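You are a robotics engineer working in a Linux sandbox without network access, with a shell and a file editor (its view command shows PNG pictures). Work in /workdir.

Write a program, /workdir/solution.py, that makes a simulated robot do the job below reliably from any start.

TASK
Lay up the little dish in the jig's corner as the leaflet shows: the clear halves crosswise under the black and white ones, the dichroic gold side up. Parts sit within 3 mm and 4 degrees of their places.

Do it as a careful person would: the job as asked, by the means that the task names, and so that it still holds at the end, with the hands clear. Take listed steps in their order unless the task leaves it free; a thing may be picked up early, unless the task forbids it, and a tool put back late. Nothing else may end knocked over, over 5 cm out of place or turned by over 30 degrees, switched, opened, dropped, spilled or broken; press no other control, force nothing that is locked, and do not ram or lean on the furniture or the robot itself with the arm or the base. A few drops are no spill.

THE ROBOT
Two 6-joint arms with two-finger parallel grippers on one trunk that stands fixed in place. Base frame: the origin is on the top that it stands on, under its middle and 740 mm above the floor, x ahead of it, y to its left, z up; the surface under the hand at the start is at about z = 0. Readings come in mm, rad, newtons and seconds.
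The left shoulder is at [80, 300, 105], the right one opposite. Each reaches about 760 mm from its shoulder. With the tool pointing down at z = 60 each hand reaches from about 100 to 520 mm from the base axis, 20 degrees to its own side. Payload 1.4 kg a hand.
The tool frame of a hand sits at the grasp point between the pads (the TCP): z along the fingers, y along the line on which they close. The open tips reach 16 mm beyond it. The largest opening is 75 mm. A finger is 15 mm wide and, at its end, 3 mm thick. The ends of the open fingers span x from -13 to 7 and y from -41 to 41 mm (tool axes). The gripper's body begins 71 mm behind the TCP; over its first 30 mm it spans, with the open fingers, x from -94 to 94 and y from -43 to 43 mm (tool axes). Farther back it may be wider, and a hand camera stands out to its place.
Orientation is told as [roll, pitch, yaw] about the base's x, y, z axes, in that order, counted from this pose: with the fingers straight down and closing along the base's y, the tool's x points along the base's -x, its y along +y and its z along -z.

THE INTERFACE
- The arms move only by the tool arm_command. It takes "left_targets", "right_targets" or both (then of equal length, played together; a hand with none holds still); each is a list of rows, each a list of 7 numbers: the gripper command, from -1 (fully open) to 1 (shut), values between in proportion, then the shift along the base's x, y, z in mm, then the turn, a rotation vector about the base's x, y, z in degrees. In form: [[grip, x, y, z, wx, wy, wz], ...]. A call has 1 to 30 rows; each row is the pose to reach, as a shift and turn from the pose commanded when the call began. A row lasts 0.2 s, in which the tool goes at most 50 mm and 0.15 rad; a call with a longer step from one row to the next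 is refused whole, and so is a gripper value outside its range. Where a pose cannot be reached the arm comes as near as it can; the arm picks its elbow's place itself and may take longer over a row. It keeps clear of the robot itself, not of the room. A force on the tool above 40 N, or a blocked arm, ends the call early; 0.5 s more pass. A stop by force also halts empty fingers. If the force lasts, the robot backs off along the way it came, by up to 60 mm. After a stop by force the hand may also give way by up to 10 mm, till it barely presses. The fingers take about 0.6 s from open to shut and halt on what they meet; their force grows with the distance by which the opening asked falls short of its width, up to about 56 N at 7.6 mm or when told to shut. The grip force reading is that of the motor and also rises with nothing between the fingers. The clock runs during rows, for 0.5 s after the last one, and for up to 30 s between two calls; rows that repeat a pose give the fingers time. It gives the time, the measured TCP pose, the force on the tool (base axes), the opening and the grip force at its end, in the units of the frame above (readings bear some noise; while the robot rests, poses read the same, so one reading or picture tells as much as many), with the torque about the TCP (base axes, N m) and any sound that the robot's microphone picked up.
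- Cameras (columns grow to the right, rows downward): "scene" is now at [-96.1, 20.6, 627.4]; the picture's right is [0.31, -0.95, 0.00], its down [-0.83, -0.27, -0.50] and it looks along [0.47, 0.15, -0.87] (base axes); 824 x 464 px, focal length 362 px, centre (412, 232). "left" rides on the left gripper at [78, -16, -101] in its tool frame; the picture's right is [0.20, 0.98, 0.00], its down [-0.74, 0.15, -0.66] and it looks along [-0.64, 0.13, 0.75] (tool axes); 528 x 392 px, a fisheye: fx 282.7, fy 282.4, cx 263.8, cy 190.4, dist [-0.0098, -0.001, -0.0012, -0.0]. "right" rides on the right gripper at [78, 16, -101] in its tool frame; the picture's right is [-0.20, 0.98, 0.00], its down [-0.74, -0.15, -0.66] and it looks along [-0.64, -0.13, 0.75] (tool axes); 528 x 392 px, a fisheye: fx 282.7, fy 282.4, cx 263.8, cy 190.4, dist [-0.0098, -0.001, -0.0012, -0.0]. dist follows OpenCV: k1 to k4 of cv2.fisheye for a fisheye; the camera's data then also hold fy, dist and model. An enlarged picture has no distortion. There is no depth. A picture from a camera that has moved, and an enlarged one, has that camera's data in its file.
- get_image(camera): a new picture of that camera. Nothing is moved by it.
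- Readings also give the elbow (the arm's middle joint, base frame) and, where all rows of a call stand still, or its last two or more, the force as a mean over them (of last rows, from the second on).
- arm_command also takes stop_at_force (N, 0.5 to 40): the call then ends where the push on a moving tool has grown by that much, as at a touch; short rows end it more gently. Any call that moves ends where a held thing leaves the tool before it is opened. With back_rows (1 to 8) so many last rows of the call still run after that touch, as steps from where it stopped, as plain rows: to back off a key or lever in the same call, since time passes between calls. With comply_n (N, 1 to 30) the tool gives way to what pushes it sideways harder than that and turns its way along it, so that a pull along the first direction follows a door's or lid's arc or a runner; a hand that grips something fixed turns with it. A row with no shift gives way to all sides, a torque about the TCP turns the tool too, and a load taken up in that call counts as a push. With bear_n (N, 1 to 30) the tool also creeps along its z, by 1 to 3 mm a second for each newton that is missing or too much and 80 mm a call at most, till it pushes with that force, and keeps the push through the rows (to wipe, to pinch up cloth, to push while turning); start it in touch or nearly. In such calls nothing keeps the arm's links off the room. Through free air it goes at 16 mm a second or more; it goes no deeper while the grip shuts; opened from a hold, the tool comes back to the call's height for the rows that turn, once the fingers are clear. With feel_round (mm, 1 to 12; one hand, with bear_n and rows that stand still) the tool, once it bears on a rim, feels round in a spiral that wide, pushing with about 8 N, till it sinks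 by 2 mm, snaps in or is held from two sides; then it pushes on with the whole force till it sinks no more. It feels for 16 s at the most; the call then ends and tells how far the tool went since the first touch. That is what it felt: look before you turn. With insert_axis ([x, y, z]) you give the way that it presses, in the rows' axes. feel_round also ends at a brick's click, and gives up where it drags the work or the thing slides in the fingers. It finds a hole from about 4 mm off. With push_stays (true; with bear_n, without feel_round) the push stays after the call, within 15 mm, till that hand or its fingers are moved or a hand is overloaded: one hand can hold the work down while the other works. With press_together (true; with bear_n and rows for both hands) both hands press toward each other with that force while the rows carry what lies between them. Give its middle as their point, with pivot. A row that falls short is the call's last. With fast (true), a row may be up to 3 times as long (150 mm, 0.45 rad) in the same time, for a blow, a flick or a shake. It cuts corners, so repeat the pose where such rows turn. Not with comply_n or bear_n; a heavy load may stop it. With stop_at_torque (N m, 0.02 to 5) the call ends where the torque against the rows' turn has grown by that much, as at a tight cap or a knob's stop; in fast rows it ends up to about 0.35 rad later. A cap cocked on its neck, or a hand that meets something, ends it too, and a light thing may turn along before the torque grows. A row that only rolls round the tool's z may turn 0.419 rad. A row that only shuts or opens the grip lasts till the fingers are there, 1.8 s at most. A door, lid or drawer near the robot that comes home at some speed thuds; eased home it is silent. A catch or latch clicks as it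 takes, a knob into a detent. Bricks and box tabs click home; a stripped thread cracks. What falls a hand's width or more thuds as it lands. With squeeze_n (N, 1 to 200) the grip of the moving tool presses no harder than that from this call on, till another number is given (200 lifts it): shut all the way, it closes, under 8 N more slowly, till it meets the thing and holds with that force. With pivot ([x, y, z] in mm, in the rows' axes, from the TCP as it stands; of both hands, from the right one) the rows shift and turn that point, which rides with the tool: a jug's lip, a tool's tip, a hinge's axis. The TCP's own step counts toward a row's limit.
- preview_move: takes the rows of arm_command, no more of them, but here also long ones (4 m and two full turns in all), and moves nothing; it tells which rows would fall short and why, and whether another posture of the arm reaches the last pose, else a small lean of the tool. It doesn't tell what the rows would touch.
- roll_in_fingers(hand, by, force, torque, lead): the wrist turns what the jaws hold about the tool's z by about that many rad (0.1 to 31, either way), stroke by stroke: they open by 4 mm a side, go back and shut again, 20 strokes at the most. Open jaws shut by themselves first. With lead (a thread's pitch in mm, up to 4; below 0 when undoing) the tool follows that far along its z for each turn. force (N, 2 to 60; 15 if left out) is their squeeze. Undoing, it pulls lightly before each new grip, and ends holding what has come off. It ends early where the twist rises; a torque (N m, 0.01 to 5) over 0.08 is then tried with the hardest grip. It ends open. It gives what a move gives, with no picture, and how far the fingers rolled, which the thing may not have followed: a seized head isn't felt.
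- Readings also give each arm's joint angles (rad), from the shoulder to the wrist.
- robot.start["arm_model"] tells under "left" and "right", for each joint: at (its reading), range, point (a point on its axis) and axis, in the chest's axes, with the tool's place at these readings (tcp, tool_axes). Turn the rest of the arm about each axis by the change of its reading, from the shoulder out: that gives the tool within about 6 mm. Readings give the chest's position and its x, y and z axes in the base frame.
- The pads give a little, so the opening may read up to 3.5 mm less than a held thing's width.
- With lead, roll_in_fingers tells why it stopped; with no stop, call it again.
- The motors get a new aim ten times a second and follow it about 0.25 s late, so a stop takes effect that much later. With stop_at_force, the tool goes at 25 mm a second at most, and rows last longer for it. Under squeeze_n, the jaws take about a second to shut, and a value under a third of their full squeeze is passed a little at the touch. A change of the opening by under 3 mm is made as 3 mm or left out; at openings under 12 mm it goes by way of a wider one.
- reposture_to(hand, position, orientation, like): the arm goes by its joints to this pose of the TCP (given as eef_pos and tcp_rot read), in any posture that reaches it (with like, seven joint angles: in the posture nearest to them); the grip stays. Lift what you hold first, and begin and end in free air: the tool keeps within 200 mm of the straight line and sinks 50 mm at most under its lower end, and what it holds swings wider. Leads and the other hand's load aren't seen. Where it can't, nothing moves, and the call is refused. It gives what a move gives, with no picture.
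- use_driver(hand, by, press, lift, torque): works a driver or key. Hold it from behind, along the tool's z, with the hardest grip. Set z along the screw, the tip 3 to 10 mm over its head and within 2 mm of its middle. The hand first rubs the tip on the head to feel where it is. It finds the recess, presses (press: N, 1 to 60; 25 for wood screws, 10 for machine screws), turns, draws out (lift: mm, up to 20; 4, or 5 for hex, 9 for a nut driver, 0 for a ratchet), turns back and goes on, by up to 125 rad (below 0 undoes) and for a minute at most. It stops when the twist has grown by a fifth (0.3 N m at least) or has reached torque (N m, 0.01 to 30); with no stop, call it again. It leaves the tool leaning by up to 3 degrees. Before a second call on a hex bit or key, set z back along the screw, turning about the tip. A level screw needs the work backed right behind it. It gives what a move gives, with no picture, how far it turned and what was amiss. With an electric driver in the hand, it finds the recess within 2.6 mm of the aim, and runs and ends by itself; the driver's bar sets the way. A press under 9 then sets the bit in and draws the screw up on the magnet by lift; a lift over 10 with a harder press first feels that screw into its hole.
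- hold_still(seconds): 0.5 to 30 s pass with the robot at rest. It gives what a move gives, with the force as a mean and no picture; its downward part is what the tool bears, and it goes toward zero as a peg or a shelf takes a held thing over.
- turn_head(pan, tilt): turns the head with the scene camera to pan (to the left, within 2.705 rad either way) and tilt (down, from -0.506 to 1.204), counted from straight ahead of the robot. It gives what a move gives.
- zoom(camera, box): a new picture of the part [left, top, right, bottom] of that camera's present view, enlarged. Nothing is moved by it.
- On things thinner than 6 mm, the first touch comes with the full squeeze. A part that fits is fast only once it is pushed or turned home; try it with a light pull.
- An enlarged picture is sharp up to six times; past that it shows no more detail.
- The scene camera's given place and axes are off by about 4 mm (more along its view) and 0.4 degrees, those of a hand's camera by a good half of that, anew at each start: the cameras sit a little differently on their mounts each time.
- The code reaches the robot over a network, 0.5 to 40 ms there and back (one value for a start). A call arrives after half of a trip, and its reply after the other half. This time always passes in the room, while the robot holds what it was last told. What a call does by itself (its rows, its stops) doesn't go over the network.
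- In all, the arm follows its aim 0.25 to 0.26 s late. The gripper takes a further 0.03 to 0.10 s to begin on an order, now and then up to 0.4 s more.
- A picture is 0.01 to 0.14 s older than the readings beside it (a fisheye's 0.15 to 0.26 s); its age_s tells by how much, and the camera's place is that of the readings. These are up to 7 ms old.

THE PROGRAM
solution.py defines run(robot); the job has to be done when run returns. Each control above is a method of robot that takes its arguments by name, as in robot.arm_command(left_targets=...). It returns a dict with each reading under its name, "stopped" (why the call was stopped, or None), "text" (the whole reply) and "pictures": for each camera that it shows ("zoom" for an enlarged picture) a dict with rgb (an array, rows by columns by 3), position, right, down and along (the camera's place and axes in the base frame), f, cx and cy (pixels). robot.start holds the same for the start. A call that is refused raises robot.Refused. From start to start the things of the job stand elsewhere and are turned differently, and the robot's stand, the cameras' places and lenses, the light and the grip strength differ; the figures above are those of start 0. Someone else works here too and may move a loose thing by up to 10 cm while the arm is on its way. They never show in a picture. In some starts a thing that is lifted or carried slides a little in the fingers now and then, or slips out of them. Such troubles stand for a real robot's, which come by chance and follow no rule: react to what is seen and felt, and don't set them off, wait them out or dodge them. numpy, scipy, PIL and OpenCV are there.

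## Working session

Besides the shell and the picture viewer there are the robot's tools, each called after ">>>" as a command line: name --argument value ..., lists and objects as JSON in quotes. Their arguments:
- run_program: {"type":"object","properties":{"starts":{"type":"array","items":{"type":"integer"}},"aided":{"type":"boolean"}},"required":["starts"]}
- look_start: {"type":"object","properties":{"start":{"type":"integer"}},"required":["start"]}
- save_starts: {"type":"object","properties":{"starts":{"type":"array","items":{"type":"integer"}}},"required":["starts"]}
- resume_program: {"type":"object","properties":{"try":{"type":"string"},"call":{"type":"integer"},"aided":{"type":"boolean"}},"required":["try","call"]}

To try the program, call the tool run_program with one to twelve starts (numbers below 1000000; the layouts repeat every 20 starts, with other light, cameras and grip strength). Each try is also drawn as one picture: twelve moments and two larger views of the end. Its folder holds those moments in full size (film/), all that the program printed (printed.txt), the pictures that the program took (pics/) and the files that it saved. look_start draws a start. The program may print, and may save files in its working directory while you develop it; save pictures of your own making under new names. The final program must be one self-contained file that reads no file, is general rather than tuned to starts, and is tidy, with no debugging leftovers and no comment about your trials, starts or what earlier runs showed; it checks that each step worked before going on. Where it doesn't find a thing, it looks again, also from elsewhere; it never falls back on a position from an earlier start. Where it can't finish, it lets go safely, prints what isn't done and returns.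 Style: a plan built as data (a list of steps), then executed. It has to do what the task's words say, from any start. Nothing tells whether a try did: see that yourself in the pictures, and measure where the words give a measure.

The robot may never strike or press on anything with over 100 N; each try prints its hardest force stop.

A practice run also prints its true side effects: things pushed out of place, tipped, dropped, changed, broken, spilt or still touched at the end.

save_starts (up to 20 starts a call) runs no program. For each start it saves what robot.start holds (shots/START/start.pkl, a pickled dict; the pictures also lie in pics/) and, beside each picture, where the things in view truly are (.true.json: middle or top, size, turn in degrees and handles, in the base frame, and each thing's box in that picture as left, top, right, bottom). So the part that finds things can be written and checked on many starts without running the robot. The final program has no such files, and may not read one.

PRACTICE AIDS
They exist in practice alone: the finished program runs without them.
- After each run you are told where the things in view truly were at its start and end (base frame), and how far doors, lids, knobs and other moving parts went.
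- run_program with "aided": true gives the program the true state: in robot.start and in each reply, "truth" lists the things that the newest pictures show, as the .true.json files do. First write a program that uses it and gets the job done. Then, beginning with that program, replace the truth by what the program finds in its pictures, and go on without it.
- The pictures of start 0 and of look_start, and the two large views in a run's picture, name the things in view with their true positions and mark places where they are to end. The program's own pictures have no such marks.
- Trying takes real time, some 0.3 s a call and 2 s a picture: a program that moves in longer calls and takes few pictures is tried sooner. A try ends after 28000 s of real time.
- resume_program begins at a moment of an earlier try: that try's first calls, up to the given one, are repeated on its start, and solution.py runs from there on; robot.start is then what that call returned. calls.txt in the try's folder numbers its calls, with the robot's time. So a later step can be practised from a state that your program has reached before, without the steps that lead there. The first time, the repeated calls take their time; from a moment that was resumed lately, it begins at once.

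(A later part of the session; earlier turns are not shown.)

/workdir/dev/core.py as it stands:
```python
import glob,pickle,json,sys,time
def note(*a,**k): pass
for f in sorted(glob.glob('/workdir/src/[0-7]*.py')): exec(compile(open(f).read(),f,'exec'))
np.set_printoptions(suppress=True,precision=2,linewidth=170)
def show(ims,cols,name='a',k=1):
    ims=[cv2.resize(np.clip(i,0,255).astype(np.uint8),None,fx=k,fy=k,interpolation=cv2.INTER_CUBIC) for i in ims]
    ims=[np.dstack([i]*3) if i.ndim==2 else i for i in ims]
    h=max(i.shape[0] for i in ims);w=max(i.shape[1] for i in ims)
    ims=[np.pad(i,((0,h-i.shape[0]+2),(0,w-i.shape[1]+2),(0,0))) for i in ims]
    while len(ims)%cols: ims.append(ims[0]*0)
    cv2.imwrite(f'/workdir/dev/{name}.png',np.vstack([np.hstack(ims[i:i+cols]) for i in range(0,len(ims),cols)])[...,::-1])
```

>>> run_program --starts '[441,446,447,449,452,453,454,455,458,459,460,465]'

```text
start 441: the program ran to its end; ended at 617 s after 436 calls; force stops 0; side effects: none; picture: runs/034_start441/film.png
truly, at the start (base frame, mm): clear glass half middle [318.0, 377.0, 21.0], turned -84.0 degrees; clear glass half middle [327.0, 287.0, 21.0], turned -84.0 degrees; black glass half middle [337.0, 198.0, 21.0], turned -84.0 degrees; white glass half middle [281.0, -171.0, 21.0], turned -66.0 degrees; broad dichroic bar middle [342.0, -234.0, 21.0], turned -66.0 degrees; slim dichroic bar middle [287.0, -259.0, 21.0], turned -66.0 degrees; dichroic oblong middle [371.0, -298.0, 21.0], turned -66.0 degrees; little dichroic square middle [316.0, -322.0, 21.0], turned -66.0 degrees; turquoise frit pebble middle [394.0, -349.0, 23.0], turned -66.0 degrees; turquoise frit pebble middle [339.0, -373.0, 23.0], turned -66.0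 degrees; ribbed sheet rest middle [327.0, 287.0, 10.0], turned -84.0 degrees; ribbed offcut rest middle [322.0, -263.0, 10.0], turned -66.0 degrees; sealed aqua frit jar middle [630.0, -370.0, 48.0], turned -102.0 degrees; sealed ivory frit jar middle [660.0, -470.0, 48.0], turned -82.0 degrees; lay-up leaflet middle [607.0, 8.0, 133.0], turned -106.0 degrees
truly, at the end (base frame, mm): clear glass half middle [315.0, 50.0, 14.0], turned -180.0 degrees; clear glass half middle [365.0, 50.0, 14.0], turned 180.0 degrees; black glass half middle [340.0, 75.0, 17.0], turned -90.0 degrees; white glass half middle [340.0, 25.0, 17.0], turned -90.0 degrees; broad dichroic bar middle [377.0, 75.0, 20.0], turned 90.0 degrees; slim dichroic bar middle [302.0, 76.0, 20.0], turned 90.0 degrees; dichroic oblong middle [350.0, 77.0, 20.0], turned 90.0 degrees; little dichroic square middle [321.0, 75.0, 20.0], turned -90.0 degrees; turquoise frit pebble middle [367.0, 25.0, 22.0], turned -7.0 degrees; turquoise frit pebble middle [316.0, 24.0, 22.0], turned -37.0 degrees; ribbed offcut rest middle [322.0, -263.0, 10.0], turned -66.0 degrees; ribbed sheet rest middle [327.0, 287.0, 10.0], turned -84.0 degrees; sealed aqua frit jar middle [630.0, -370.0, 48.0], turned -102.0 degrees; sealed ivory frit jar middle [660.0, -470.0, 48.0], turned -82.0 degrees
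The dish is laid up.

start 446: the program ran to its end; ended at 671 s after 472 calls; force stops 0; side effects: none; picture: runs/034_start446/film.png
truly, at the start (base frame, mm): clear glass half middle [237.0, 393.0, 21.0], turned -86.0 degrees; clear glass half middle [243.0, 303.0, 21.0], turned -86.0 degrees; black glass half middle [249.0, 213.0, 21.0], turned -86.0 degrees; white glass half middle [290.0, -153.0, 21.0], turned -71.0 degrees; broad dichroic bar middle [345.0, -221.0, 21.0], turned -71.0 degrees; slim dichroic bar middle [289.0, -241.0, 21.0], turned -71.0 degrees; dichroic oblong middle [368.0, -287.0, 21.0], turned -71.0 degrees; little dichroic square middle [312.0, -307.0, 21.0], turned -71.0 degrees; turquoise frit pebble middle [387.0, -340.0, 23.0], turned -71.0 degrees; turquoise frit pebble middle [330.0, -359.0, 23.0], turned -71.0 degrees; ribbed offcut rest middle [323.0, -248.0, 10.0], turned -71.0 degrees; lay-up leaflet middle [525.0, 164.0, 133.0], turned -86.0 degrees; ribbed sheet rest middle [243.0, 303.0, 10.0], turned -86.0 degrees; sealed aqua frit jar middle [580.0, -370.0, 48.0], turned -102.0 degrees; sealed ivory frit jar middle [610.0, -470.0, 48.0], turned -82.0 degrees
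truly, at the end (base frame, mm): clear glass half middle [265.0, 50.0, 14.0], turned -180.0 degrees; clear glass half middle [315.0, 50.0, 14.0], turned -180.0 degrees; black glass half middle [290.0, 75.0, 17.0], turned -90.0 degrees; white glass half middle [290.0, 25.0, 17.0], turned -90.0 degrees; broad dichroic bar middle [327.0, 76.0, 20.0], turned 90.0 degrees; slim dichroic bar middle [251.0, 76.0, 20.0], turned 90.0 degrees; dichroic oblong middle [299.0, 76.0, 20.0], turned -89.0 degrees; little dichroic square middle [272.0, 75.0, 20.0], turned -179.0 degrees; turquoise frit pebble middle [316.0, 26.0, 22.0], turned -12.0 degrees; turquoise frit pebble middle [267.0, 26.0, 22.0], turned -133.0 degrees; ribbed sheet rest middle [243.0, 303.0, 10.0], turned -86.0 degrees; ribbed offcut rest middle [323.0, -248.0, 10.0], turned -71.0 degrees; sealed aqua frit jar middle [580.0, -370.0, 48.0], turned -102.0 degrees; lay-up leaflet middle [525.0, 164.0, 133.0], turned -86.0 degrees; sealed ivory frit jar middle [610.0, -470.0, 48.0], turned -82.0 degrees
The dish is laid up.

start 447: the program ran to its end; ended at 592 s after 407 calls; force stops 0; side effects: none; picture: runs/034_start447/film.png
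truly, at the start (base frame, mm): clear glass half middle [227.0, 8.0, 21.0], turned -118.0 degrees; clear glass half middle [186.0, -72.0, 21.0], turned -118.0 degrees; black glass half middle [144.0, -151.0, 21.0], turned -118.0 degrees; white glass half middle [324.0, -437.0, 21.0], turned -109.0 degrees; broad dichroic bar middle [326.0, -525.0, 21.0], turned -109.0 degrees; slim dichroic bar middle [269.0, -505.0, 21.0], turned -109.0 degrees; dichroic oblong middle [303.0, -591.0, 21.0], turned -109.0 degrees; little dichroic square middle [246.0, -571.0, 21.0], turned -109.0 degrees; turquoise frit pebble middle [285.0, -644.0, 23.0], turned -109.0 degrees; turquoise frit pebble middle [228.0, -624.0, 23.0], turned -109.0 degrees; ribbed offcut rest middle [291.0, -532.0, 10.0], turned -109.0 degrees; ribbed sheet rest middle [186.0, -72.0, 10.0], turned -118.0 degrees
truly, at the end (base frame, mm): clear glass half middle [315.0, -200.0, 14.0], turned 0.0 degrees; clear glass half middle [365.0, -200.0, 14.0], turned 0.0 degrees; black glass half middle [340.0, -175.0, 17.0], turned 90.0 degrees; white glass half middle [340.0, -225.0, 17.0], turned -90.0 degrees; broad dichroic bar middle [375.0, -175.0, 20.0], turned -90.0 degrees; slim dichroic bar middle [302.0, -174.0, 20.0], turned 90.0 degrees; dichroic oblong middle [350.0, -175.0, 20.0], turned -90.0 degrees; little dichroic square middle [323.0, -176.0, 20.0], turned -90.0 degrees; turquoise frit pebble middle [314.0, -225.0, 22.0], turned -106.0 degrees; turquoise frit pebble middle [365.0, -225.0, 22.0], turned -18.0 degrees; ribbed offcut rest middle [291.0, -532.0, 10.0], turned -109.0 degrees; ribbed sheet rest middle [186.0, -72.0, 10.0], turned -118.0 degrees; lay-up leaflet middle [594.0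, -148.0, 133.0], turned -100.0 degrees
The dish is laid up.

start 449: the program ran to its end; ended at 606 s after 421 calls; force stops 0; side effects: none; picture: runs/034_start449/film.png
truly, at the start (base frame, mm): clear glass half middle [248.0, 399.0, 21.0], turned -60.0 degrees; clear glass half middle [294.0, 321.0, 21.0], turned -60.0 degrees; black glass half middle [339.0, 243.0, 21.0], turned -60.0 degrees; white glass half middle [202.0, -147.0, 21.0], turned -60.0 degrees; broad dichroic bar middle [269.0, -203.0, 21.0], turned -60.0 degrees; slim dichroic bar middle [217.0, -233.0, 21.0], turned -60.0 degrees; dichroic oblong middle [303.0, -264.0, 21.0], turned -60.0 degrees; little dichroic square middle [251.0, -294.0, 21.0], turned -60.0 degrees; turquoise frit pebble middle [331.0, -313.0, 23.0], turned -60.0 degrees; turquoise frit pebble middle [279.0, -343.0, 23.0], turned -60.0 degrees; ribbed sheet rest middle [294.0, 321.0, 10.0], turned -60.0 degrees; ribbed offcut rest middle [252.0, -234.0, 10.0], turned -60.0 degrees; sealed aqua frit jar middle [630.0, -370.0, 48.0], turned -102.0 degrees; lay-up leaflet middle [602.0, -43.0, 133.0], turned -100.0 degrees; sealed ivory frit jar middle [660.0, -470.0, 48.0], turned -82.0 degrees
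truly, at the end (base frame, mm): clear glass half middle [315.0, 50.0, 14.0], turned 180.0 degrees; clear glass half middle [365.0, 50.0, 14.0], turned -180.0 degrees; black glass half middle [340.0, 75.0, 17.0], turned -90.0 degrees; white glass half middle [340.0, 25.0, 17.0], turned -90.0 degrees; broad dichroic bar middle [376.0, 76.0, 20.0], turned 90.0 degrees; slim dichroic bar middle [301.0, 75.0, 20.0], turned 90.0 degrees; dichroic oblong middle [349.0, 76.0, 20.0], turned 90.0 degrees; little dichroic square middle [320.0, 75.0, 20.0], turned -90.0 degrees; turquoise frit pebble middle [365.0, 25.0, 22.0], turned -1.0 degrees; turquoise frit pebble middle [315.0, 24.0, 22.0], turned -30.0 degrees; ribbed sheet rest middle [294.0, 321.0, 10.0], turned -60.0 degrees; ribbed offcut rest middle [251.0, -234.0, 10.0], turned -60.0 degrees; sealed aqua frit jar middle [630.0, -370.0, 48.0], turned -102.0 degrees; sealed ivory frit jar middle [660.0, -470.0, 48.0], turned -82.0 degrees
The dish is laid up.

start 452: the program ran to its end; ended at 621 s after 457 calls; force stops 0; side effects: none; picture: runs/034_start452/film.png
truly, at the start (base frame, mm): clear glass half middle [274.0, 355.0, 21.0], turned -108.0 degrees; clear glass half middle [246.0, 270.0, 21.0], turned -108.0 degrees; black glass half middle [218.0, 184.0, 21.0], turned -108.0 degrees; white glass half middle [322.0, -216.0, 21.0], turned -94.0 degrees; broad dichroic bar middle [347.0, -299.0, 21.0], turned -94.0 degrees; slim dichroic bar middle [287.0, -295.0, 21.0], turned -94.0 degrees; dichroic oblong middle [342.0, -369.0, 21.0], turned -94.0 degrees; little dichroic square middle [282.0, -365.0, 21.0], turned -94.0 degrees; turquoise frit pebble middle [339.0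, -425.0, 23.0], turned -94.0 degrees; turquoise frit pebble middle [279.0, -421.0, 23.0], turned -94.0 degrees; ribbed offcut rest middle [316.0, -315.0, 10.0], turned -94.0 degrees; ribbed sheet rest middle [246.0, 270.0, 10.0], turned -108.0 degrees; sealed aqua frit jar middle [630.0, -420.0, 48.0], turned -102.0 degrees; lay-up leaflet middle [557.0, -12.0, 133.0], turned -80.0 degrees; sealed ivory frit jar middle [660.0, -520.0, 48.0], turned -82.0 degrees
truly, at the end (base frame, mm): clear glass half middle [315.0, 0.0, 14.0], turned 180.0 degrees; clear glass half middle [365.0, 0.0, 14.0], turned 180.0 degrees; black glass half middle [340.0, 25.0, 17.0], turned -90.0 degrees; white glass half middle [340.0, -25.0, 17.0], turned -90.0 degrees; broad dichroic bar middle [376.0, 26.0, 20.0], turned 90.0 degrees; slim dichroic bar middle [302.0, 26.0, 20.0], turned 90.0 degrees; dichroic oblong middle [349.0, 25.0, 20.0], turned -90.0 degrees; little dichroic square middle [322.0, 25.0, 20.0], turned -180.0 degrees; turquoise frit pebble middle [366.0, -25.0, 22.0], turned -6.0 degrees; turquoise frit pebble middle [316.0, -24.0, 22.0], turned -124.0 degrees; ribbed offcut rest middle [315.0, -315.0, 10.0], turned -94.0 degrees; ribbed sheet rest middle [246.0, 270.0, 10.0], turned -108.0 degrees; sealed aqua frit jar middle [630.0, -420.0, 48.0], turned -102.0 degrees
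Starting over with this step: the clear half slipped out of the fingers.
Starting over with this step: the black half slipped out of the fingers.
The dish is laid up.

start 453: the program ran to its end; ended at 659 s after 481 calls; force stops 0; side effects: none; picture: runs/034_start453/film.png
truly, at the start (base frame, mm): clear glass half middle [223.0, 87.0, 21.0], turned -103.0 degrees; clear glass half middle [202.0, 0.0, 21.0], turned -103.0 degrees; black glass half middle [181.0, -88.0, 21.0], turned -103.0 degrees; white glass half middle [303.0, -376.0, 21.0], turned -80.0 degrees; broad dichroic bar middle [347.0, -452.0, 21.0], turned -80.0 degrees; slim dichroic bar middle [288.0, -462.0, 21.0], turned -80.0 degrees; dichroic oblong middle [359.0, -521.0, 21.0], turned -80.0 degrees; turquoise frit pebble middle [369.0, -576.0, 23.0], turned -80.0 degrees; turquoise frit pebble middle [310.0, -586.0, 23.0], turned -80.0 degrees; ribbed offcut rest middle [320.0, -475.0, 10.0], turned -80.0 degrees; ribbed sheet rest middle [202.0, 0.0, 10.0], turned -103.0 degrees; sealed aqua frit jar middle [630.0, -620.0, 48.0], turned -102.0 degrees
truly, at the end (base frame, mm): clear glass half middle [315.0, -200.0, 14.0], turned 0.0 degrees; clear glass half middle [365.0, -200.0, 14.0], turned 0.0 degrees; black glass half middle [340.0, -175.0, 17.0], turned 90.0 degrees; white glass half middle [340.0, -225.0, 17.0], turned -90.0 degrees; broad dichroic bar middle [376.0, -177.0, 20.0], turned -90.0 degrees; slim dichroic bar middle [302.0, -175.0, 20.0], turned -90.0 degrees; dichroic oblong middle [349.0, -175.0, 20.0], turned -90.0 degrees; little dichroic square middle [322.0, -175.0, 20.0], turned -90.0 degrees; turquoise frit pebble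 middle [366.0, -226.0, 22.0], turned -19.0 degrees; turquoise frit pebble middle [314.0, -226.0, 22.0], turned -80.0 degrees; ribbed offcut rest middle [320.0, -475.0, 10.0], turned -80.0 degrees; lay-up leaflet middle [573.0, -312.0, 133.0], turned -100.0 degrees; ribbed sheet rest middle [202.0, 0.0, 10.0], turned -103.0 degrees
Starting over with this step: the clear half slipped out of the fingers.
Starting over with this step: the black half slipped out of the fingers.
The dish is laid up.

start 454: the program ran to its end; ended at 674 s after 389 calls; force stops 0; side effects: none; picture: runs/034_start454/film.png
truly, at the start (base frame, mm): clear glass half middle [312.0, 382.0, 21.0], turned -117.0 degrees; clear glass half middle [271.0, 302.0, 21.0], turned -117.0 degrees; black glass half middle [230.0, 222.0, 21.0], turned -117.0 degrees; white glass half middle [195.0, -191.0, 21.0], turned -62.0 degrees; broad dichroic bar middle [260.0, -249.0, 21.0], turned -62.0 degrees; slim dichroic bar middle [207.0, -278.0, 21.0], turned -62.0 degrees; dichroic oblong middle [292.0, -311.0, 21.0], turned -62.0 degrees; little dichroic square middle [239.0, -339.0, 21.0], turned -62.0 degrees; turquoise frit pebble middle [319.0, -361.0, 23.0], turned -62.0 degrees; turquoise frit pebble middle [266.0, -389.0, 23.0], turned -62.0 degrees; ribbed sheet rest middle [271.0, 302.0, 10.0], turned -117.0 degrees; ribbed offcut rest middle [242.0, -279.0, 10.0], turned -62.0 degrees; lay-up leaflet middle [521.0, 130.0, 133.0], turned -87.0 degrees; sealed aqua frit jar middle [580.0, -370.0, 48.0], turned -102.0 degrees; sealed ivory frit jar middle [610.0, -470.0, 48.0], turned -82.0 degrees
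truly, at the end (base frame, mm): clear glass half middle [309.0, 220.0, 16.0], turned -135.0 degrees; clear glass half middle [315.0, 48.0, 14.0], turned 180.0 degrees; black glass half middle [230.0, 224.0, 21.0], turned -120.0 degrees; white glass half middle [195.0, -191.0, 21.0], turned -62.0 degrees; broad dichroic bar middle [260.0, -249.0, 21.0], turned -62.0 degrees; slim dichroic bar middle [207.0, -278.0, 21.0], turned -62.0 degrees; dichroic oblong middle [292.0, -311.0, 21.0], turned -62.0 degrees; little dichroic square middle [239.0, -339.0, 21.0], turned -62.0 degrees; turquoise frit pebble middle [319.0, -361.0, 23.0], turned -62.0 degrees; turquoise frit pebble middle [266.0, -389.0, 23.0], turned -62.0 degrees; ribbed sheet rest middle [271.0, 302.0, 10.0], turned -117.0 degrees; ribbed offcut rest middle [242.0, -279.0, 10.0], turned -62.0 degrees; sealed aqua frit jar middle [580.0, -370.0, 48.0], turned -102.0 degrees; lay-up leaflet middle [521.0, 130.0, 133.0], turned -87.0 degrees; sealed ivory frit jar middle [610.0, -470.0, 48.0], turned -82.0 degrees
Starting over with this step: the clear half slipped out of the fingers.
Starting over with this step: the clear half slipped out of the fingers.
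Starting over with this step: the clear half can't be found.
Starting over with this step: the clear half can't be found.
Starting over with this step: the clear half can't be found.
Not in place: clear half, black half, white half, broad bar, slim bar, oblong, square, pebble, pebble.

start 455: the program ran to its end; ended at 698 s after 488 calls; force stops 0; side effects: none; picture: runs/034_start455/film.png
truly, at the start (base frame, mm): clear glass half middle [299.0, 339.0, 21.0], turned -117.0 degrees; clear glass half middle [258.0, 259.0, 21.0], turned -117.0 degrees; black glass half middle [218.0, 179.0, 21.0], turned -117.0 degrees; white glass half middle [234.0, -157.0, 21.0], turned -99.0 degrees; broad dichroic bar middle [250.0, -243.0, 21.0], turned -99.0 degrees; slim dichroic bar middle [191.0, -234.0, 21.0], turned -99.0 degrees; dichroic oblong middle [239.0, -312.0, 21.0], turned -99.0 degrees; little dichroic square middle [180.0, -303.0, 21.0], turned -99.0 degrees; turquoise frit pebble middle [231.0, -368.0, 23.0], turned -99.0 degrees; ribbed sheet rest middle [258.0, 259.0, 10.0], turned -117.0 degrees; ribbed offcut rest middle [218.0, -256.0, 10.0], turned -99.0 degrees; sealed aqua frit jar middle [630.0, -420.0, 48.0], turned -102.0 degrees; lay-up leaflet middle [545.0, -4.0, 133.0], turned -85.0 degrees; sealed ivory frit jar middle [660.0, -520.0, 48.0], turned -82.0 degrees
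truly, at the end (base frame, mm): clear glass half middle [315.0, 0.0, 14.0], turned -180.0 degrees; clear glass half middle [365.0, 0.0, 14.0], turned 180.0 degrees; black glass half middle [340.0, 25.0, 17.0], turned -90.0 degrees; white glass half middle [340.0, -26.0, 17.0], turned -90.0 degrees; broad dichroic bar middle [375.0, 24.0, 20.0], turned -90.0 degrees; slim dichroic bar middle [302.0, 25.0, 20.0], turned -90.0 degrees; dichroic oblong middle [349.0, 25.0, 20.0], turned -90.0 degrees; little dichroic square middle [323.0, 26.0, 20.0], turned 89.0 degrees; turquoise frit pebble middle [366.0, -25.0, 22.0], turned -42.0 degrees; turquoise frit pebble middle [315.0, -24.0, 22.0], turned 20.0 degrees; ribbed sheet rest middle [258.0, 259.0, 10.0], turned -117.0 degrees; ribbed offcut rest middle [218.0, -256.0, 10.0], turned -99.0 degrees; sealed aqua frit jar middle [630.0, -420.0, 48.0], turned -102.0 degrees; sealed ivory frit jar middle [660.0, -520.0, 48.0], turned -82.0 degrees
Starting over with this step: the clear half slipped out of the fingers.
Starting over with this step: the square slipped out of the fingers.
The dish is laid up.

start 458: the program ran to its end; ended at 727 s after 518 calls; force stops 0; side effects: none; picture: runs/034_start458/film.png
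truly, at the start (base frame, mm): clear glass half middle [257.0, 379.0, 21.0], turned -65.0 degrees; clear glass half middle [296.0, 298.0, 21.0], turned -65.0 degrees; black glass half middle [335.0, 217.0, 21.0], turned -65.0 degrees; white glass half middle [404.0, -121.0, 21.0], turned -106.0 degrees; broad dichroic bar middle [410.0, -208.0, 21.0], turned -106.0 degrees; slim dichroic bar middle [353.0, -192.0, 21.0], turned -106.0 degrees; dichroic oblong middle [391.0, -276.0, 21.0], turned -106.0 degrees; little dichroic square middle [333.0, -259.0, 21.0], turned -106.0 degrees; turquoise frit pebble middle [375.0, -330.0, 23.0], turned -106.0 degrees; turquoise frit pebble middle [318.0, -313.0, 23.0], turned -106.0 degrees; ribbed offcut rest middle [377.0, -217.0, 10.0], turned -106.0 degrees; ribbed sheet rest middle [296.0, 298.0, 10.0], turned -65.0 degrees; sealed aqua frit jar middle [630.0, -370.0, 48.0], turned -102.0 degrees; lay-up leaflet middle [611.0, 134.0, 133.0], turned -91.0 degrees; sealed ivory frit jar middle [660.0, -470.0, 48.0], turned -82.0 degrees
truly, at the end (base frame, mm): clear glass half middle [315.0, 50.0, 14.0], turned 180.0 degrees; clear glass half middle [365.0, 50.0, 14.0], turned -180.0 degrees; black glass half middle [340.0, 75.0, 17.0], turned -90.0 degrees; white glass half middle [340.0, 25.0, 17.0], turned -90.0 degrees; broad dichroic bar middle [376.0, 74.0, 20.0], turned -90.0 degrees; slim dichroic bar middle [302.0, 74.0, 20.0], turned -90.0 degrees; dichroic oblong middle [349.0, 75.0, 20.0], turned -90.0 degrees; little dichroic square middle [322.0, 75.0, 20.0], turned -179.0 degrees; turquoise frit pebble middle [315.0, 25.0, 22.0], turned -46.0 degrees; turquoise frit pebble middle [366.0, 25.0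, 22.0], turned -15.0 degrees; ribbed sheet rest middle [296.0, 298.0, 10.0], turned -65.0 degrees; ribbed offcut rest middle [376.0, -217.0, 10.0], turned -106.0 degrees; sealed aqua frit jar middle [630.0, -370.0, 48.0], turned -102.0 degrees; lay-up leaflet middle [611.0, 134.0, 133.0], turned -91.0 degrees; sealed ivory frit jar middle [660.0, -470.0, 48.0], turned -82.0 degrees
The dish is laid up.

start 459: the program ran to its end; ended at 752 s after 514 calls; force stops 0; side effects: none; picture: runs/034_start459/film.png
truly, at the start (base frame, mm): clear glass half middle [309.0, 497.0, 21.0], turned -108.0 degrees; clear glass half middle [281.0, 411.0, 21.0], turned -108.0 degrees; black glass half middle [252.0, 326.0, 21.0], turned -108.0 degrees; white glass half middle [176.0, -10.0, 21.0], turned -78.0 degrees; broad dichroic bar middle [222.0, -84.0, 21.0], turned -78.0 degrees; slim dichroic bar middle [164.0, -97.0, 21.0], turned -78.0 degrees; dichroic oblong middle [237.0, -153.0, 21.0], turned -78.0 degrees; little dichroic square middle [178.0, -165.0, 21.0], turned -78.0 degrees; turquoise frit pebble middle [249.0, -208.0, 23.0], turned -78.0 degrees; turquoise frit pebble middle [190.0, -220.0, 23.0], turned -78.0 degrees; ribbed sheet rest middle [281.0, 411.0, 10.0], turned -108.0 degrees; sealed aqua frit jar middle [630.0, -270.0, 48.0], turned -102.0 degrees; lay-up leaflet middle [558.0, 99.0, 133.0], turned -86.0 degrees; sealed ivory frit jar middle [660.0, -370.0, 48.0], turned -82.0 degrees; ribbed offcut rest middle [197.0, -108.0, 10.0], turned -78.0 degrees
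truly, at the end (base frame, mm): clear glass half middle [315.0, 150.0, 14.0], turned -180.0 degrees; clear glass half middle [365.0, 150.0, 14.0], turned -180.0 degrees; black glass half middle [340.0, 175.0, 17.0], turned -90.0 degrees; white glass half middle [340.0, 125.0, 17.0], turned 90.0 degrees; broad dichroic bar middle [376.0, 174.0, 20.0], turned -90.0 degrees; slim dichroic bar middle [303.0, 175.0, 20.0], turned -90.0 degrees; dichroic oblong middle [350.0, 175.0, 20.0], turned -90.0 degrees; little dichroic square middle [323.0, 174.0, 20.0], turned -90.0 degrees; turquoise frit pebble middle [364.0, 125.0, 22.0], turned 13.0 degrees; turquoise frit pebble middle [315.0, 125.0, 22.0], turned 135.0 degrees; ribbed sheet rest middle [281.0, 411.0, 10.0], turned -108.0 degrees; ribbed offcut rest middle [197.0, -108.0, 10.0], turned -78.0 degrees; lay-up leaflet middle [558.0, 99.0, 133.0], turned -86.0 degrees; sealed aqua frit jar middle [630.0, -270.0, 48.0], turned -102.0 degrees; sealed ivory frit jar middle [660.0, -370.0, 48.0], turned -82.0 degrees
Starting over with this step: the white half slipped out of the fingers.
Starting over with this step: the pebble isn't where it was.
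The dish is laid up.

start 460: the program ran to its end; ended at 797 s after 568 calls; force stops 0; side effects: none; picture: runs/034_start460/film.png
truly, at the start (base frame, mm): clear glass half middle [341.0, 563.0, 21.0], turned -87.0 degrees; clear glass half middle [345.0, 473.0, 21.0], turned -87.0 degrees; black glass half middle [349.0, 383.0, 21.0], turned -87.0 degrees; white glass half middle [175.0, 15.0, 21.0], turned -62.0 degrees; broad dichroic bar middle [240.0, -43.0, 21.0], turned -62.0 degrees; slim dichroic bar middle [187.0, -71.0, 21.0], turned -62.0 degrees; dichroic oblong middle [273.0, -105.0, 21.0], turned -62.0 degrees; little dichroic square middle [220.0, -133.0, 21.0], turned -62.0 degrees; turquoise frit pebble middle [299.0, -155.0, 23.0], turned -62.0 degrees; turquoise frit pebble middle [246.0, -183.0, 23.0], turned -62.0 degrees; ribbed sheet rest middle [345.0, 473.0, 10.0], turned -87.0 degrees; sealed aqua frit jar middle [630.0, -220.0, 48.0], turned -102.0 degrees; lay-up leaflet middle [626.0, 140.0, 133.0], turned -79.0 degrees; sealed ivory frit jar middle [660.0, -320.0, 48.0], turned -82.0 degrees; ribbed offcut rest middle [222.0, -73.0, 10.0], turned -62.0 degrees
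truly, at the end (base frame, mm): clear glass half middle [315.0, 200.0, 14.0], turned 180.0 degrees; clear glass half middle [365.0, 200.0, 14.0], turned -180.0 degrees; black glass half middle [340.0, 225.0, 17.0], turned -90.0 degrees; white glass half middle [340.0, 175.0, 17.0], turned 90.0 degrees; broad dichroic bar middle [376.0, 225.0, 20.0], turned -90.0 degrees; slim dichroic bar middle [302.0, 225.0, 20.0], turned -90.0 degrees; dichroic oblong middle [350.0, 225.0, 20.0], turned -90.0 degrees; little dichroic square middle [323.0, 226.0, 20.0], turned 180.0 degrees; turquoise frit pebble middle [365.0, 177.0, 22.0], turned -151.0 degrees; turquoise frit pebble middle [314.0, 175.0, 22.0], turned 117.0 degrees; ribbed sheet rest middle [345.0, 473.0, 10.0], turned -87.0 degrees; ribbed offcut rest middle [222.0, -73.0, 10.0], turned -62.0 degrees; sealed aqua frit jar middle [630.0, -220.0, 48.0], turned -102.0 degrees; sealed ivory frit jar middle [660.0, -320.0, 48.0], turned -82.0 degrees; lay-up leaflet middle [626.0, 140.0, 133.0], turned -79.0 degrees
Starting over with this step: the clear half slipped out of the fingers.
Starting over with this step: the clear half slipped out of the fingers.
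Starting over with this step: the clear half slipped out of the fingers.
Starting over with this step: the clear half slipped out of the fingers.
The dish is laid up.

start 465: the program ran to its end; ended at 690 s after 481 calls; force stops 0; side effects: none; picture: runs/034_start465/film.png
truly, at the start (base frame, mm): clear glass half middle [371.0, 321.0, 21.0], turned -88.0 degrees; clear glass half middle [374.0, 231.0, 21.0], turned -88.0 degrees; black glass half middle [376.0, 141.0, 21.0], turned -88.0 degrees; white glass half middle [285.0, -200.0, 21.0], turned -115.0 degrees; broad dichroic bar middle [278.0, -287.0, 21.0], turned -115.0 degrees; slim dichroic bar middle [224.0, -261.0, 21.0], turned -115.0 degrees; dichroic oblong middle [249.0, -350.0, 21.0], turned -115.0 degrees; little dichroic square middle [194.0, -325.0, 21.0], turned -115.0 degrees; turquoise frit pebble middle [225.0, -401.0, 23.0], turned -115.0 degrees; ribbed sheet rest middle [374.0, 231.0, 10.0], turned -88.0 degrees; ribbed offcut rest middle [243.0, -290.0, 10.0], turned -115.0 degrees; sealed aqua frit jar middle [630.0, -420.0, 48.0], turned -102.0 degrees; lay-up leaflet middle [610.0, 84.0, 133.0], turned -85.0 degrees; sealed ivory frit jar middle [660.0, -520.0, 48.0], turned -82.0 degrees
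truly, at the end (base frame, mm): clear glass half middle [315.0, 0.0, 14.0], turned -180.0 degrees; clear glass half middle [365.0, 0.0, 14.0], turned 180.0 degrees; black glass half middle [340.0, 25.0, 17.0], turned -90.0 degrees; white glass half middle [340.0, -25.0, 17.0], turned -90.0 degrees; broad dichroic bar middle [376.0, 24.0, 20.0], turned -90.0 degrees; slim dichroic bar middle [302.0, 26.0, 20.0], turned -90.0 degrees; dichroic oblong middle [349.0, 26.0, 20.0], turned -90.0 degrees; little dichroic square middle [321.0, 25.0, 20.0], turned 179.0 degrees; turquoise frit pebble middle [366.0, -24.0, 22.0], turned -24.0 degrees; turquoise frit pebble middle [315.0, -25.0, 22.0], turned 96.0 degrees; ribbed offcut rest middle [243.0, -290.0, 10.0], turned -115.0 degrees; ribbed sheet rest middle [374.0, 231.0, 10.0], turned -88.0 degrees; sealed aqua frit jar middle [630.0, -420.0, 48.0], turned -102.0 degrees; lay-up leaflet middle [610.0, 84.0, 133.0], turned -85.0 degrees; sealed ivory frit jar middle [660.0, -520.0, 48.0], turned -82.0 degrees
Starting over with this step: the black half slipped out of the fingers.
Starting over with this step: the black half slipped out of the fingers.
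The dish is laid up.
```

View /workdir/runs/034_start454/film.png

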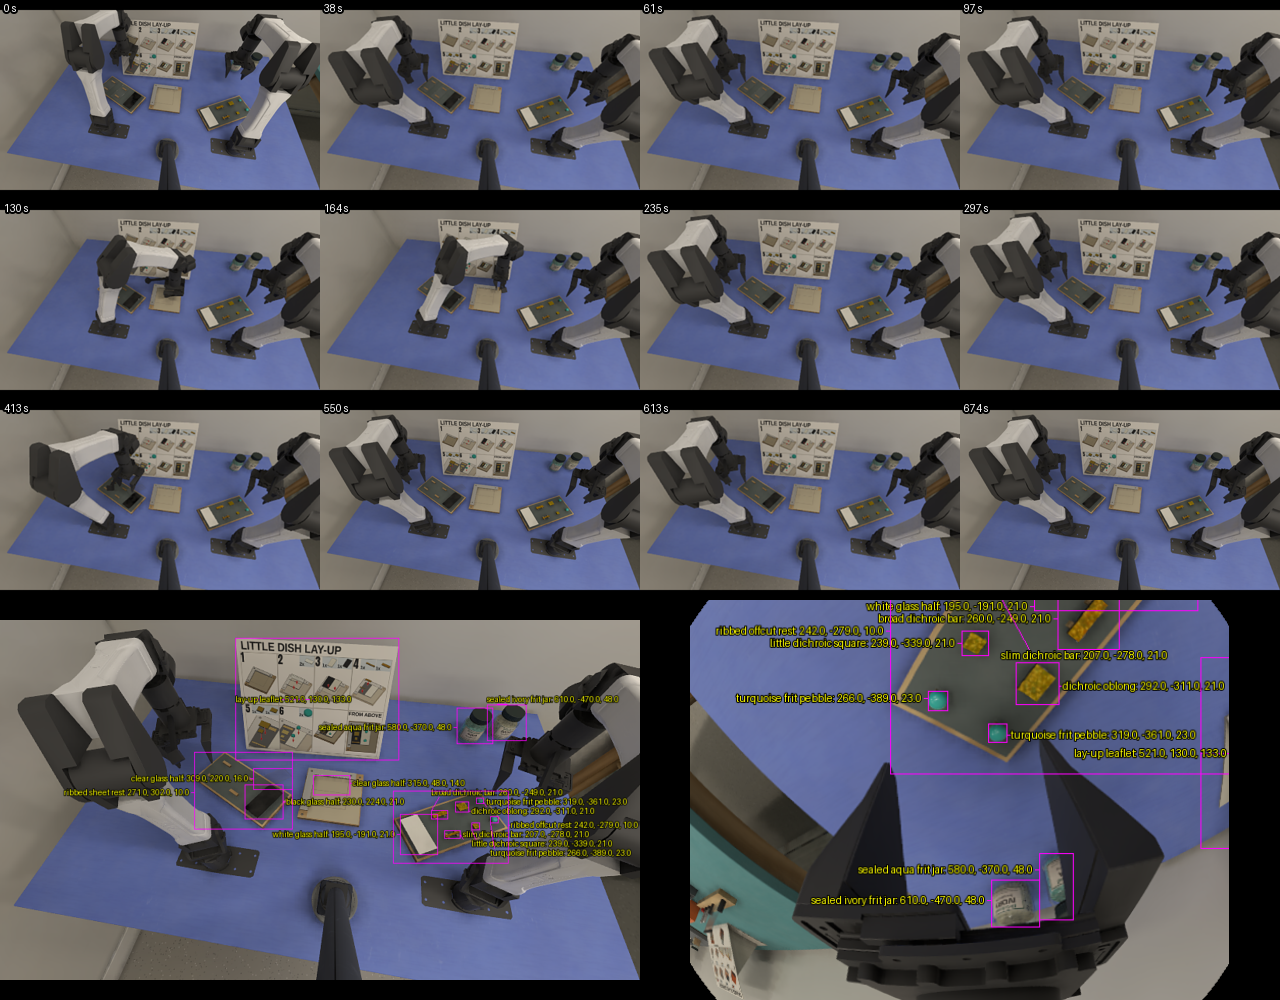

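```bash
cd /workdir; cp solution.py final_034.py; cp -r src src_bak_034; ls runs/034_start454/pics | wc -l; ls runs/034_start454/pics | tr '\n' ' ' | cut -c1-3000; cat dev/data.py; cat dev/v2.py; cat dev/hook.py
```

```text
388
000_left.json 000_left.png 000_right.json 000_right.png 000_scene.json 000_scene.png 002_left.json 002_left.png 005_right.json 005_right.png 006_scene.json 006_scene.png 007_zoom.json 007_zoom.png 008_zoom.json 008_zoom.png 009_zoom.json 009_zoom.png 010_zoom.json 010_zoom.png 011_scene.json 011_scene.png 012_zoom.json 012_zoom.png 013_zoom.json 013_zoom.png 014_zoom.json 014_zoom.png 015_zoom.json 015_zoom.png 016_zoom.json 016_zoom.png 017_zoom.json 017_zoom.png 019_zoom.json 019_zoom.png 021_zoom.json 021_zoom.png 026_left.json 026_left.png 031_right.json 031_right.png 036_left.json 036_left.png 041_right.json 041_right.png 044_zoom.json 044_zoom.png 047_left.json 047_left.png 051_left.json 051_left.png 053_left.json 053_left.png 059_left.json 059_left.png 071_scene.json 071_scene.png 072_zoom.json 072_zoom.png 073_zoom.json 073_zoom.png 074_zoom.json 074_zoom.png 075_zoom.json 075_zoom.png 079_left.json 079_left.png 083_left.json 083_left.png 085_left.json 085_left.png 096_left.json 096_left.png 098_left.json 098_left.png 100_left.json 100_left.png 102_left.json 102_left.png 104_left.json 104_left.png 106_left.json 106_left.png 113_zoom.json 113_zoom.png 115_left.json 115_left.png 119_left.json 119_left.png 123_left.json 123_left.png 130_left.json 130_left.png 134_left.json 134_left.png 136_left.json 136_left.png 139_left.json 139_left.png 146_zoom.json 146_zoom.png 150_left.json 150_left.png 153_left.json 153_left.png 155_left.json 155_left.png 165_scene.json 165_scene.png 166_zoom.json 166_zoom.png 167_zoom.json 167_zoom.png 168_zoom.json 168_zoom.png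 169_zoom.json 169_zoom.png 170_zoom.json 170_zoom.png 171_zoom.json 171_zoom.png 174_zoom.json 174_zoom.png 176_zoom.json 176_zoom.png 179_left.json 179_left.png 182_zoom.json 182_zoom.png 183_zoom.json 183_zoom.png 185_zoom.json 185_zoom.png 186_zoom.json 186_zoom.png 188_zoom.json 188_zoom.png 189_zoom.json 189_zoom.png 192_zoom.json 192_zoom.png 194_zoom.json 194_zoom.png 196_zoom.json 196_zoom.png 197_zoom.json 197_zoom.png 200_zoom.json 200_zoom.png 202_zoom.json 202_zoom.png 205_zoom.json 205_zoom.png 207_zoom.json 207_zoom.png 210_zoom.json 210_zoom.png 211_zoom.json 211_zoom.png 212_zoom.json 212_zoom.png 213_zoom.json 213_zoom.png 214_zoom.json 214_zoom.png 215_zoom.json 215_zoom.png 219_left.json 219_left.png 224_right.json 224_right.png 228_left.json 228_left.png 233_right.json 233_right.png 235_zoom.json 235_zoom.png 236_zoom.json 236_zoom.png 237_zoom.json 237_zoom.png 238_zoom.json 238_zoom.png 239_zoom.json 239_zoom.png 240_zoom.json 240_zoom.png 244_left.json 244_left.png 246_zoom.json 246_zoom.png 247_zoom.json 247_zoom.png 249_zoom.json 249_zoom.png 252_zoom.json 252_zoom.png 253_zoom.json 253_zoom.png 255_zoom.json 255_zoom.png 257_zoom.json 257_zoom.png 258_zoom.json 258_zoom.png 260_zoom.json 260_zoom.png 261_zoom.json 261_zoom.png 262_zoom.json 262_zoom.png 266_zoom.json 266_zoom.png 267_zoom.json 267_zoom.png 268_zoom.json 268_zoom.png 271_zoom.json 271_zoom.png 272_zoom
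exec(open('/workdir/dev/core.py').read())
import os,functools
@functools.lru_cache(None)
def notes(run): return pickle.load(open(glob.glob(f'/workdir/runs/{run}')[0]+'/notes.pkl','rb'))
@functools.lru_cache(None)
def files(run): return sorted([f for f in glob.glob(f'/workdir/runs/{run}/pics/*.png') if not os.path.basename(f).startswith('000')],key=lambda f:int(os.path.basename(f).split('_')[0]))
def picture(run,shot):
    f=files(run)[shot-1];d=json.load(open(f[:-4]+'.json'));d['rgb']=cv2.imread(f)[...,::-1].copy();return d
def looks(run): return {k['shot']:k for t,k in notes(run) if t=='look'}
def truth(run,shot): return ([k['things'] for t,k in notes(run) if t=='truth' and k['shot']==shot]+[[]])[0]
def handview(run,shot):
    k=looks(run)[shot];v=View(picture(run,shot));v.pose=k['tips']@k['mount'];v.k=k
    parts=[PALM]+[finger(k['opening'],side,sec) for side in(-1,1) for sec in(FINGER[:2],FINGER[1:])]
    return v.without(v.covered([carry(k['tips'],p) for p in parts],4))
def label(im,t):
    im=np.clip(im*(170/np.percentile(im,85)),0,255).astype(np.uint8).copy();cv2.putText(im,str(t),(5,20),0,.6,(255,255,0),2);return im
def tpose(x): 
    T=flat(*x['centre'][:2],x['yaw']+(90 if x['size'][1]>x['size'][0] else 0),x['foot_top_z'][0]);return T
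def true_frame(run,F,kind):
    """maps the true base frame to mine, by way of a fixture"""
    if kind=='jig':
        J=F;x0=min((390,340),key=lambda v:abs(v-J[0,3]));y0=round(J[1,3]/50)*50
        return J@inverse(flat(x0,y0,-90))
    rs=[x for t,k in notes(run) if t=='truth' for x in k['things'] if 'rest' in x['name'] and norm(np.array(x['centre'][:2])-F[:2,3])<30]
    return pose(position=(*(F[:2,3]-rs[0]['centre'][:2]),0)) if rs else np.eye(4)
def reg(run,shot,J,kind='jig'):
    fx=Fixture(kind,JIG_BOXES,J,JIG_MARKS) if kind=='jig' else Fixture(kind,REST_BOXES,J)
    v=View(picture(run,shot));x,c,n,sh=fx.match(v,lambda y:inverse(J)@moved(v.pose,y),spread([4]*3,[.4]*3),(8,4,3,3),1.6);v.pose=moved(v.pose,x);return v
KINDS={'clear':CLEAR,'black':BLACK,'white':WHITE,'broad':BROAD,'slim':SLIM,'oblong':OBLONG,'square':SQUARE,'pebble':PEBBLE}
def kind_of(name): return next((v for k,v in KINDS.items() if k in name and 'rest' not in name),None)
def fixtures(run):
    F=[]
    for t,k in notes(run):
        if t=='fixture' and k['count']>80 and k['share']>.2:
            if k['name']=='jig': F.append(Fixture('jig',JIG_BOXES,flat(*k['at'],k['yaw'])@flat(-58.95,58.95),JIG_MARKS))
            else: F.append(Fixture('rest',REST_BOXES,flat(*k['at'],k['yaw'])))
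    out=[]
    for f in F:
        if all(norm(f.centre-g.centre)>100 for g in out): out.append(f)
    return out[:3]
def err(T,U,kind):
    return np.r_[T[:3,3]-U[:3,3],0 if kind.is_round else wrap(yaw_of(T)-yaw_of(U),kind.period),tilt_of(T)]
@functools.lru_cache(None)
def world(run):
    F=fixtures(run);things=[x for t,k in notes(run) if t=='truth' for x in k['things']]
    for f in F[1:]:
        G=true_frame(run,f.pose,'rest');seen={}
        for x in things:
            kd=kind_of(x['name'])
            if kd and x['foot_top_z'][0]==19 and x['tilt']==0 and f.distance(np.array(x['centre']))<0:
                same=seen.setdefault(kd,[])
                if len(same)<(2 if kd in(CLEAR,PEBBLE) else 1) and all(norm(T[:2,3]-(G@tpose(x))[:2,3])>40 for T in same): same.append(G@tpose(x))
        f.ribs=[(inverse(f.pose)@w,s) for kd,Ts in seen.items() for T in Ts for w,s in kd.ribs_under(T)]
    return F
def blank_of(run):
    k=[k for t,k in notes(run) if t=='first' and k['name']=='jig']
    return reg(run,k[0]['shot'] if k else 4,world(run)[0].pose)
def truth_pose(x,G):
    kd=kind_of(x['name']);T=G@tpose(x);T[2,3]=sum(x['foot_top_z'])/2-kd.size[2]/2;return T
def anyview(run,shot):
    if shot in looks(run): return handview(run,shot)
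    v=View(picture(run,shot));jv=[k for t,k in notes(run) if t=='jig_view' and k['shot']==shot]
    if jv: v.pose=jv[0]['pose']
    return v
def enhanced(v,T,half=(85,60),g=.5):
    im,seen=v.top_view(np.log(v.rgb[...,0]+6),T,half,g);return (np.clip(128+(blur(im,.7)-blur(im,10))*900,0,255)*(.5+.5*seen))[::-1]
"""shows shots: python3 dev/v2.py run shot... (or run:shot)"""
exec(open('/workdir/dev/data.py').read())
ims=[];run=None
for a in sys.argv[1:]:
    if not a.isdigit(): run=a;continue
    im=picture(run,int(a))['rgb'];k=440/im.shape[1];ims.append(label(cv2.resize(im,None,fx=k,fy=k,interpolation=cv2.INTER_AREA).astype(float),a))
show(ims,3 if len(ims)>4 else 2)
import pickle, time, traceback
NOTES=[];LINES=[];PICS=[0];QUIET={'stock','move','look','truth','hidden'};SHOTS=[0]
np.set_printoptions(suppress=True,precision=1,linewidth=200)
def note(tag,**k):
    if 'reply' in k: k['reply']={a:b for a,b in k['reply'].items() if a not in('pictures','text','arm_model')}
    k['call']=PICS[0];k['shot']=SHOTS[0];NOTES.append((tag,k))
    if tag not in QUIET or k.get('stopped'):
        LINES.append(' '.join(map(str,(PICS[0],tag,*[f"{a}={b:.2f}" if isinstance(b,(float,np.floating)) else f"{a}={b}" for a,b in k.items() if a not in('shot','call','reply','cover') and not(isinstance(b,np.ndarray) and b.ndim>1)]))))
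class Counting:
    def __init__(s,r): s.r=r;s.start=r.start;s.Refused=r.Refused;s.truth=[]
    def __getattr__(s,n):
        f=getattr(s.r,n)
        def g(**k):
            if PICS[0]>1900: raise RuntimeError('call cap')
            out=f(**k);PICS[0]+=1;SHOTS[0]+=n in('get_image','zoom')
            if out.get('truth'): s.truth=out['truth'];NOTES.append(('truth',dict(call=PICS[0],shot=SHOTS[0],things=out['truth'])))
            return out
        return g
_run=run
def run(robot):
    try: _run(Counting(robot))
    except Exception: print(traceback.format_exc()[-500:])
    pickle.dump(NOTES,open('notes.pkl','wb'))
    open('notes.txt','w').write('\n'.join(LINES)+'\n')
```

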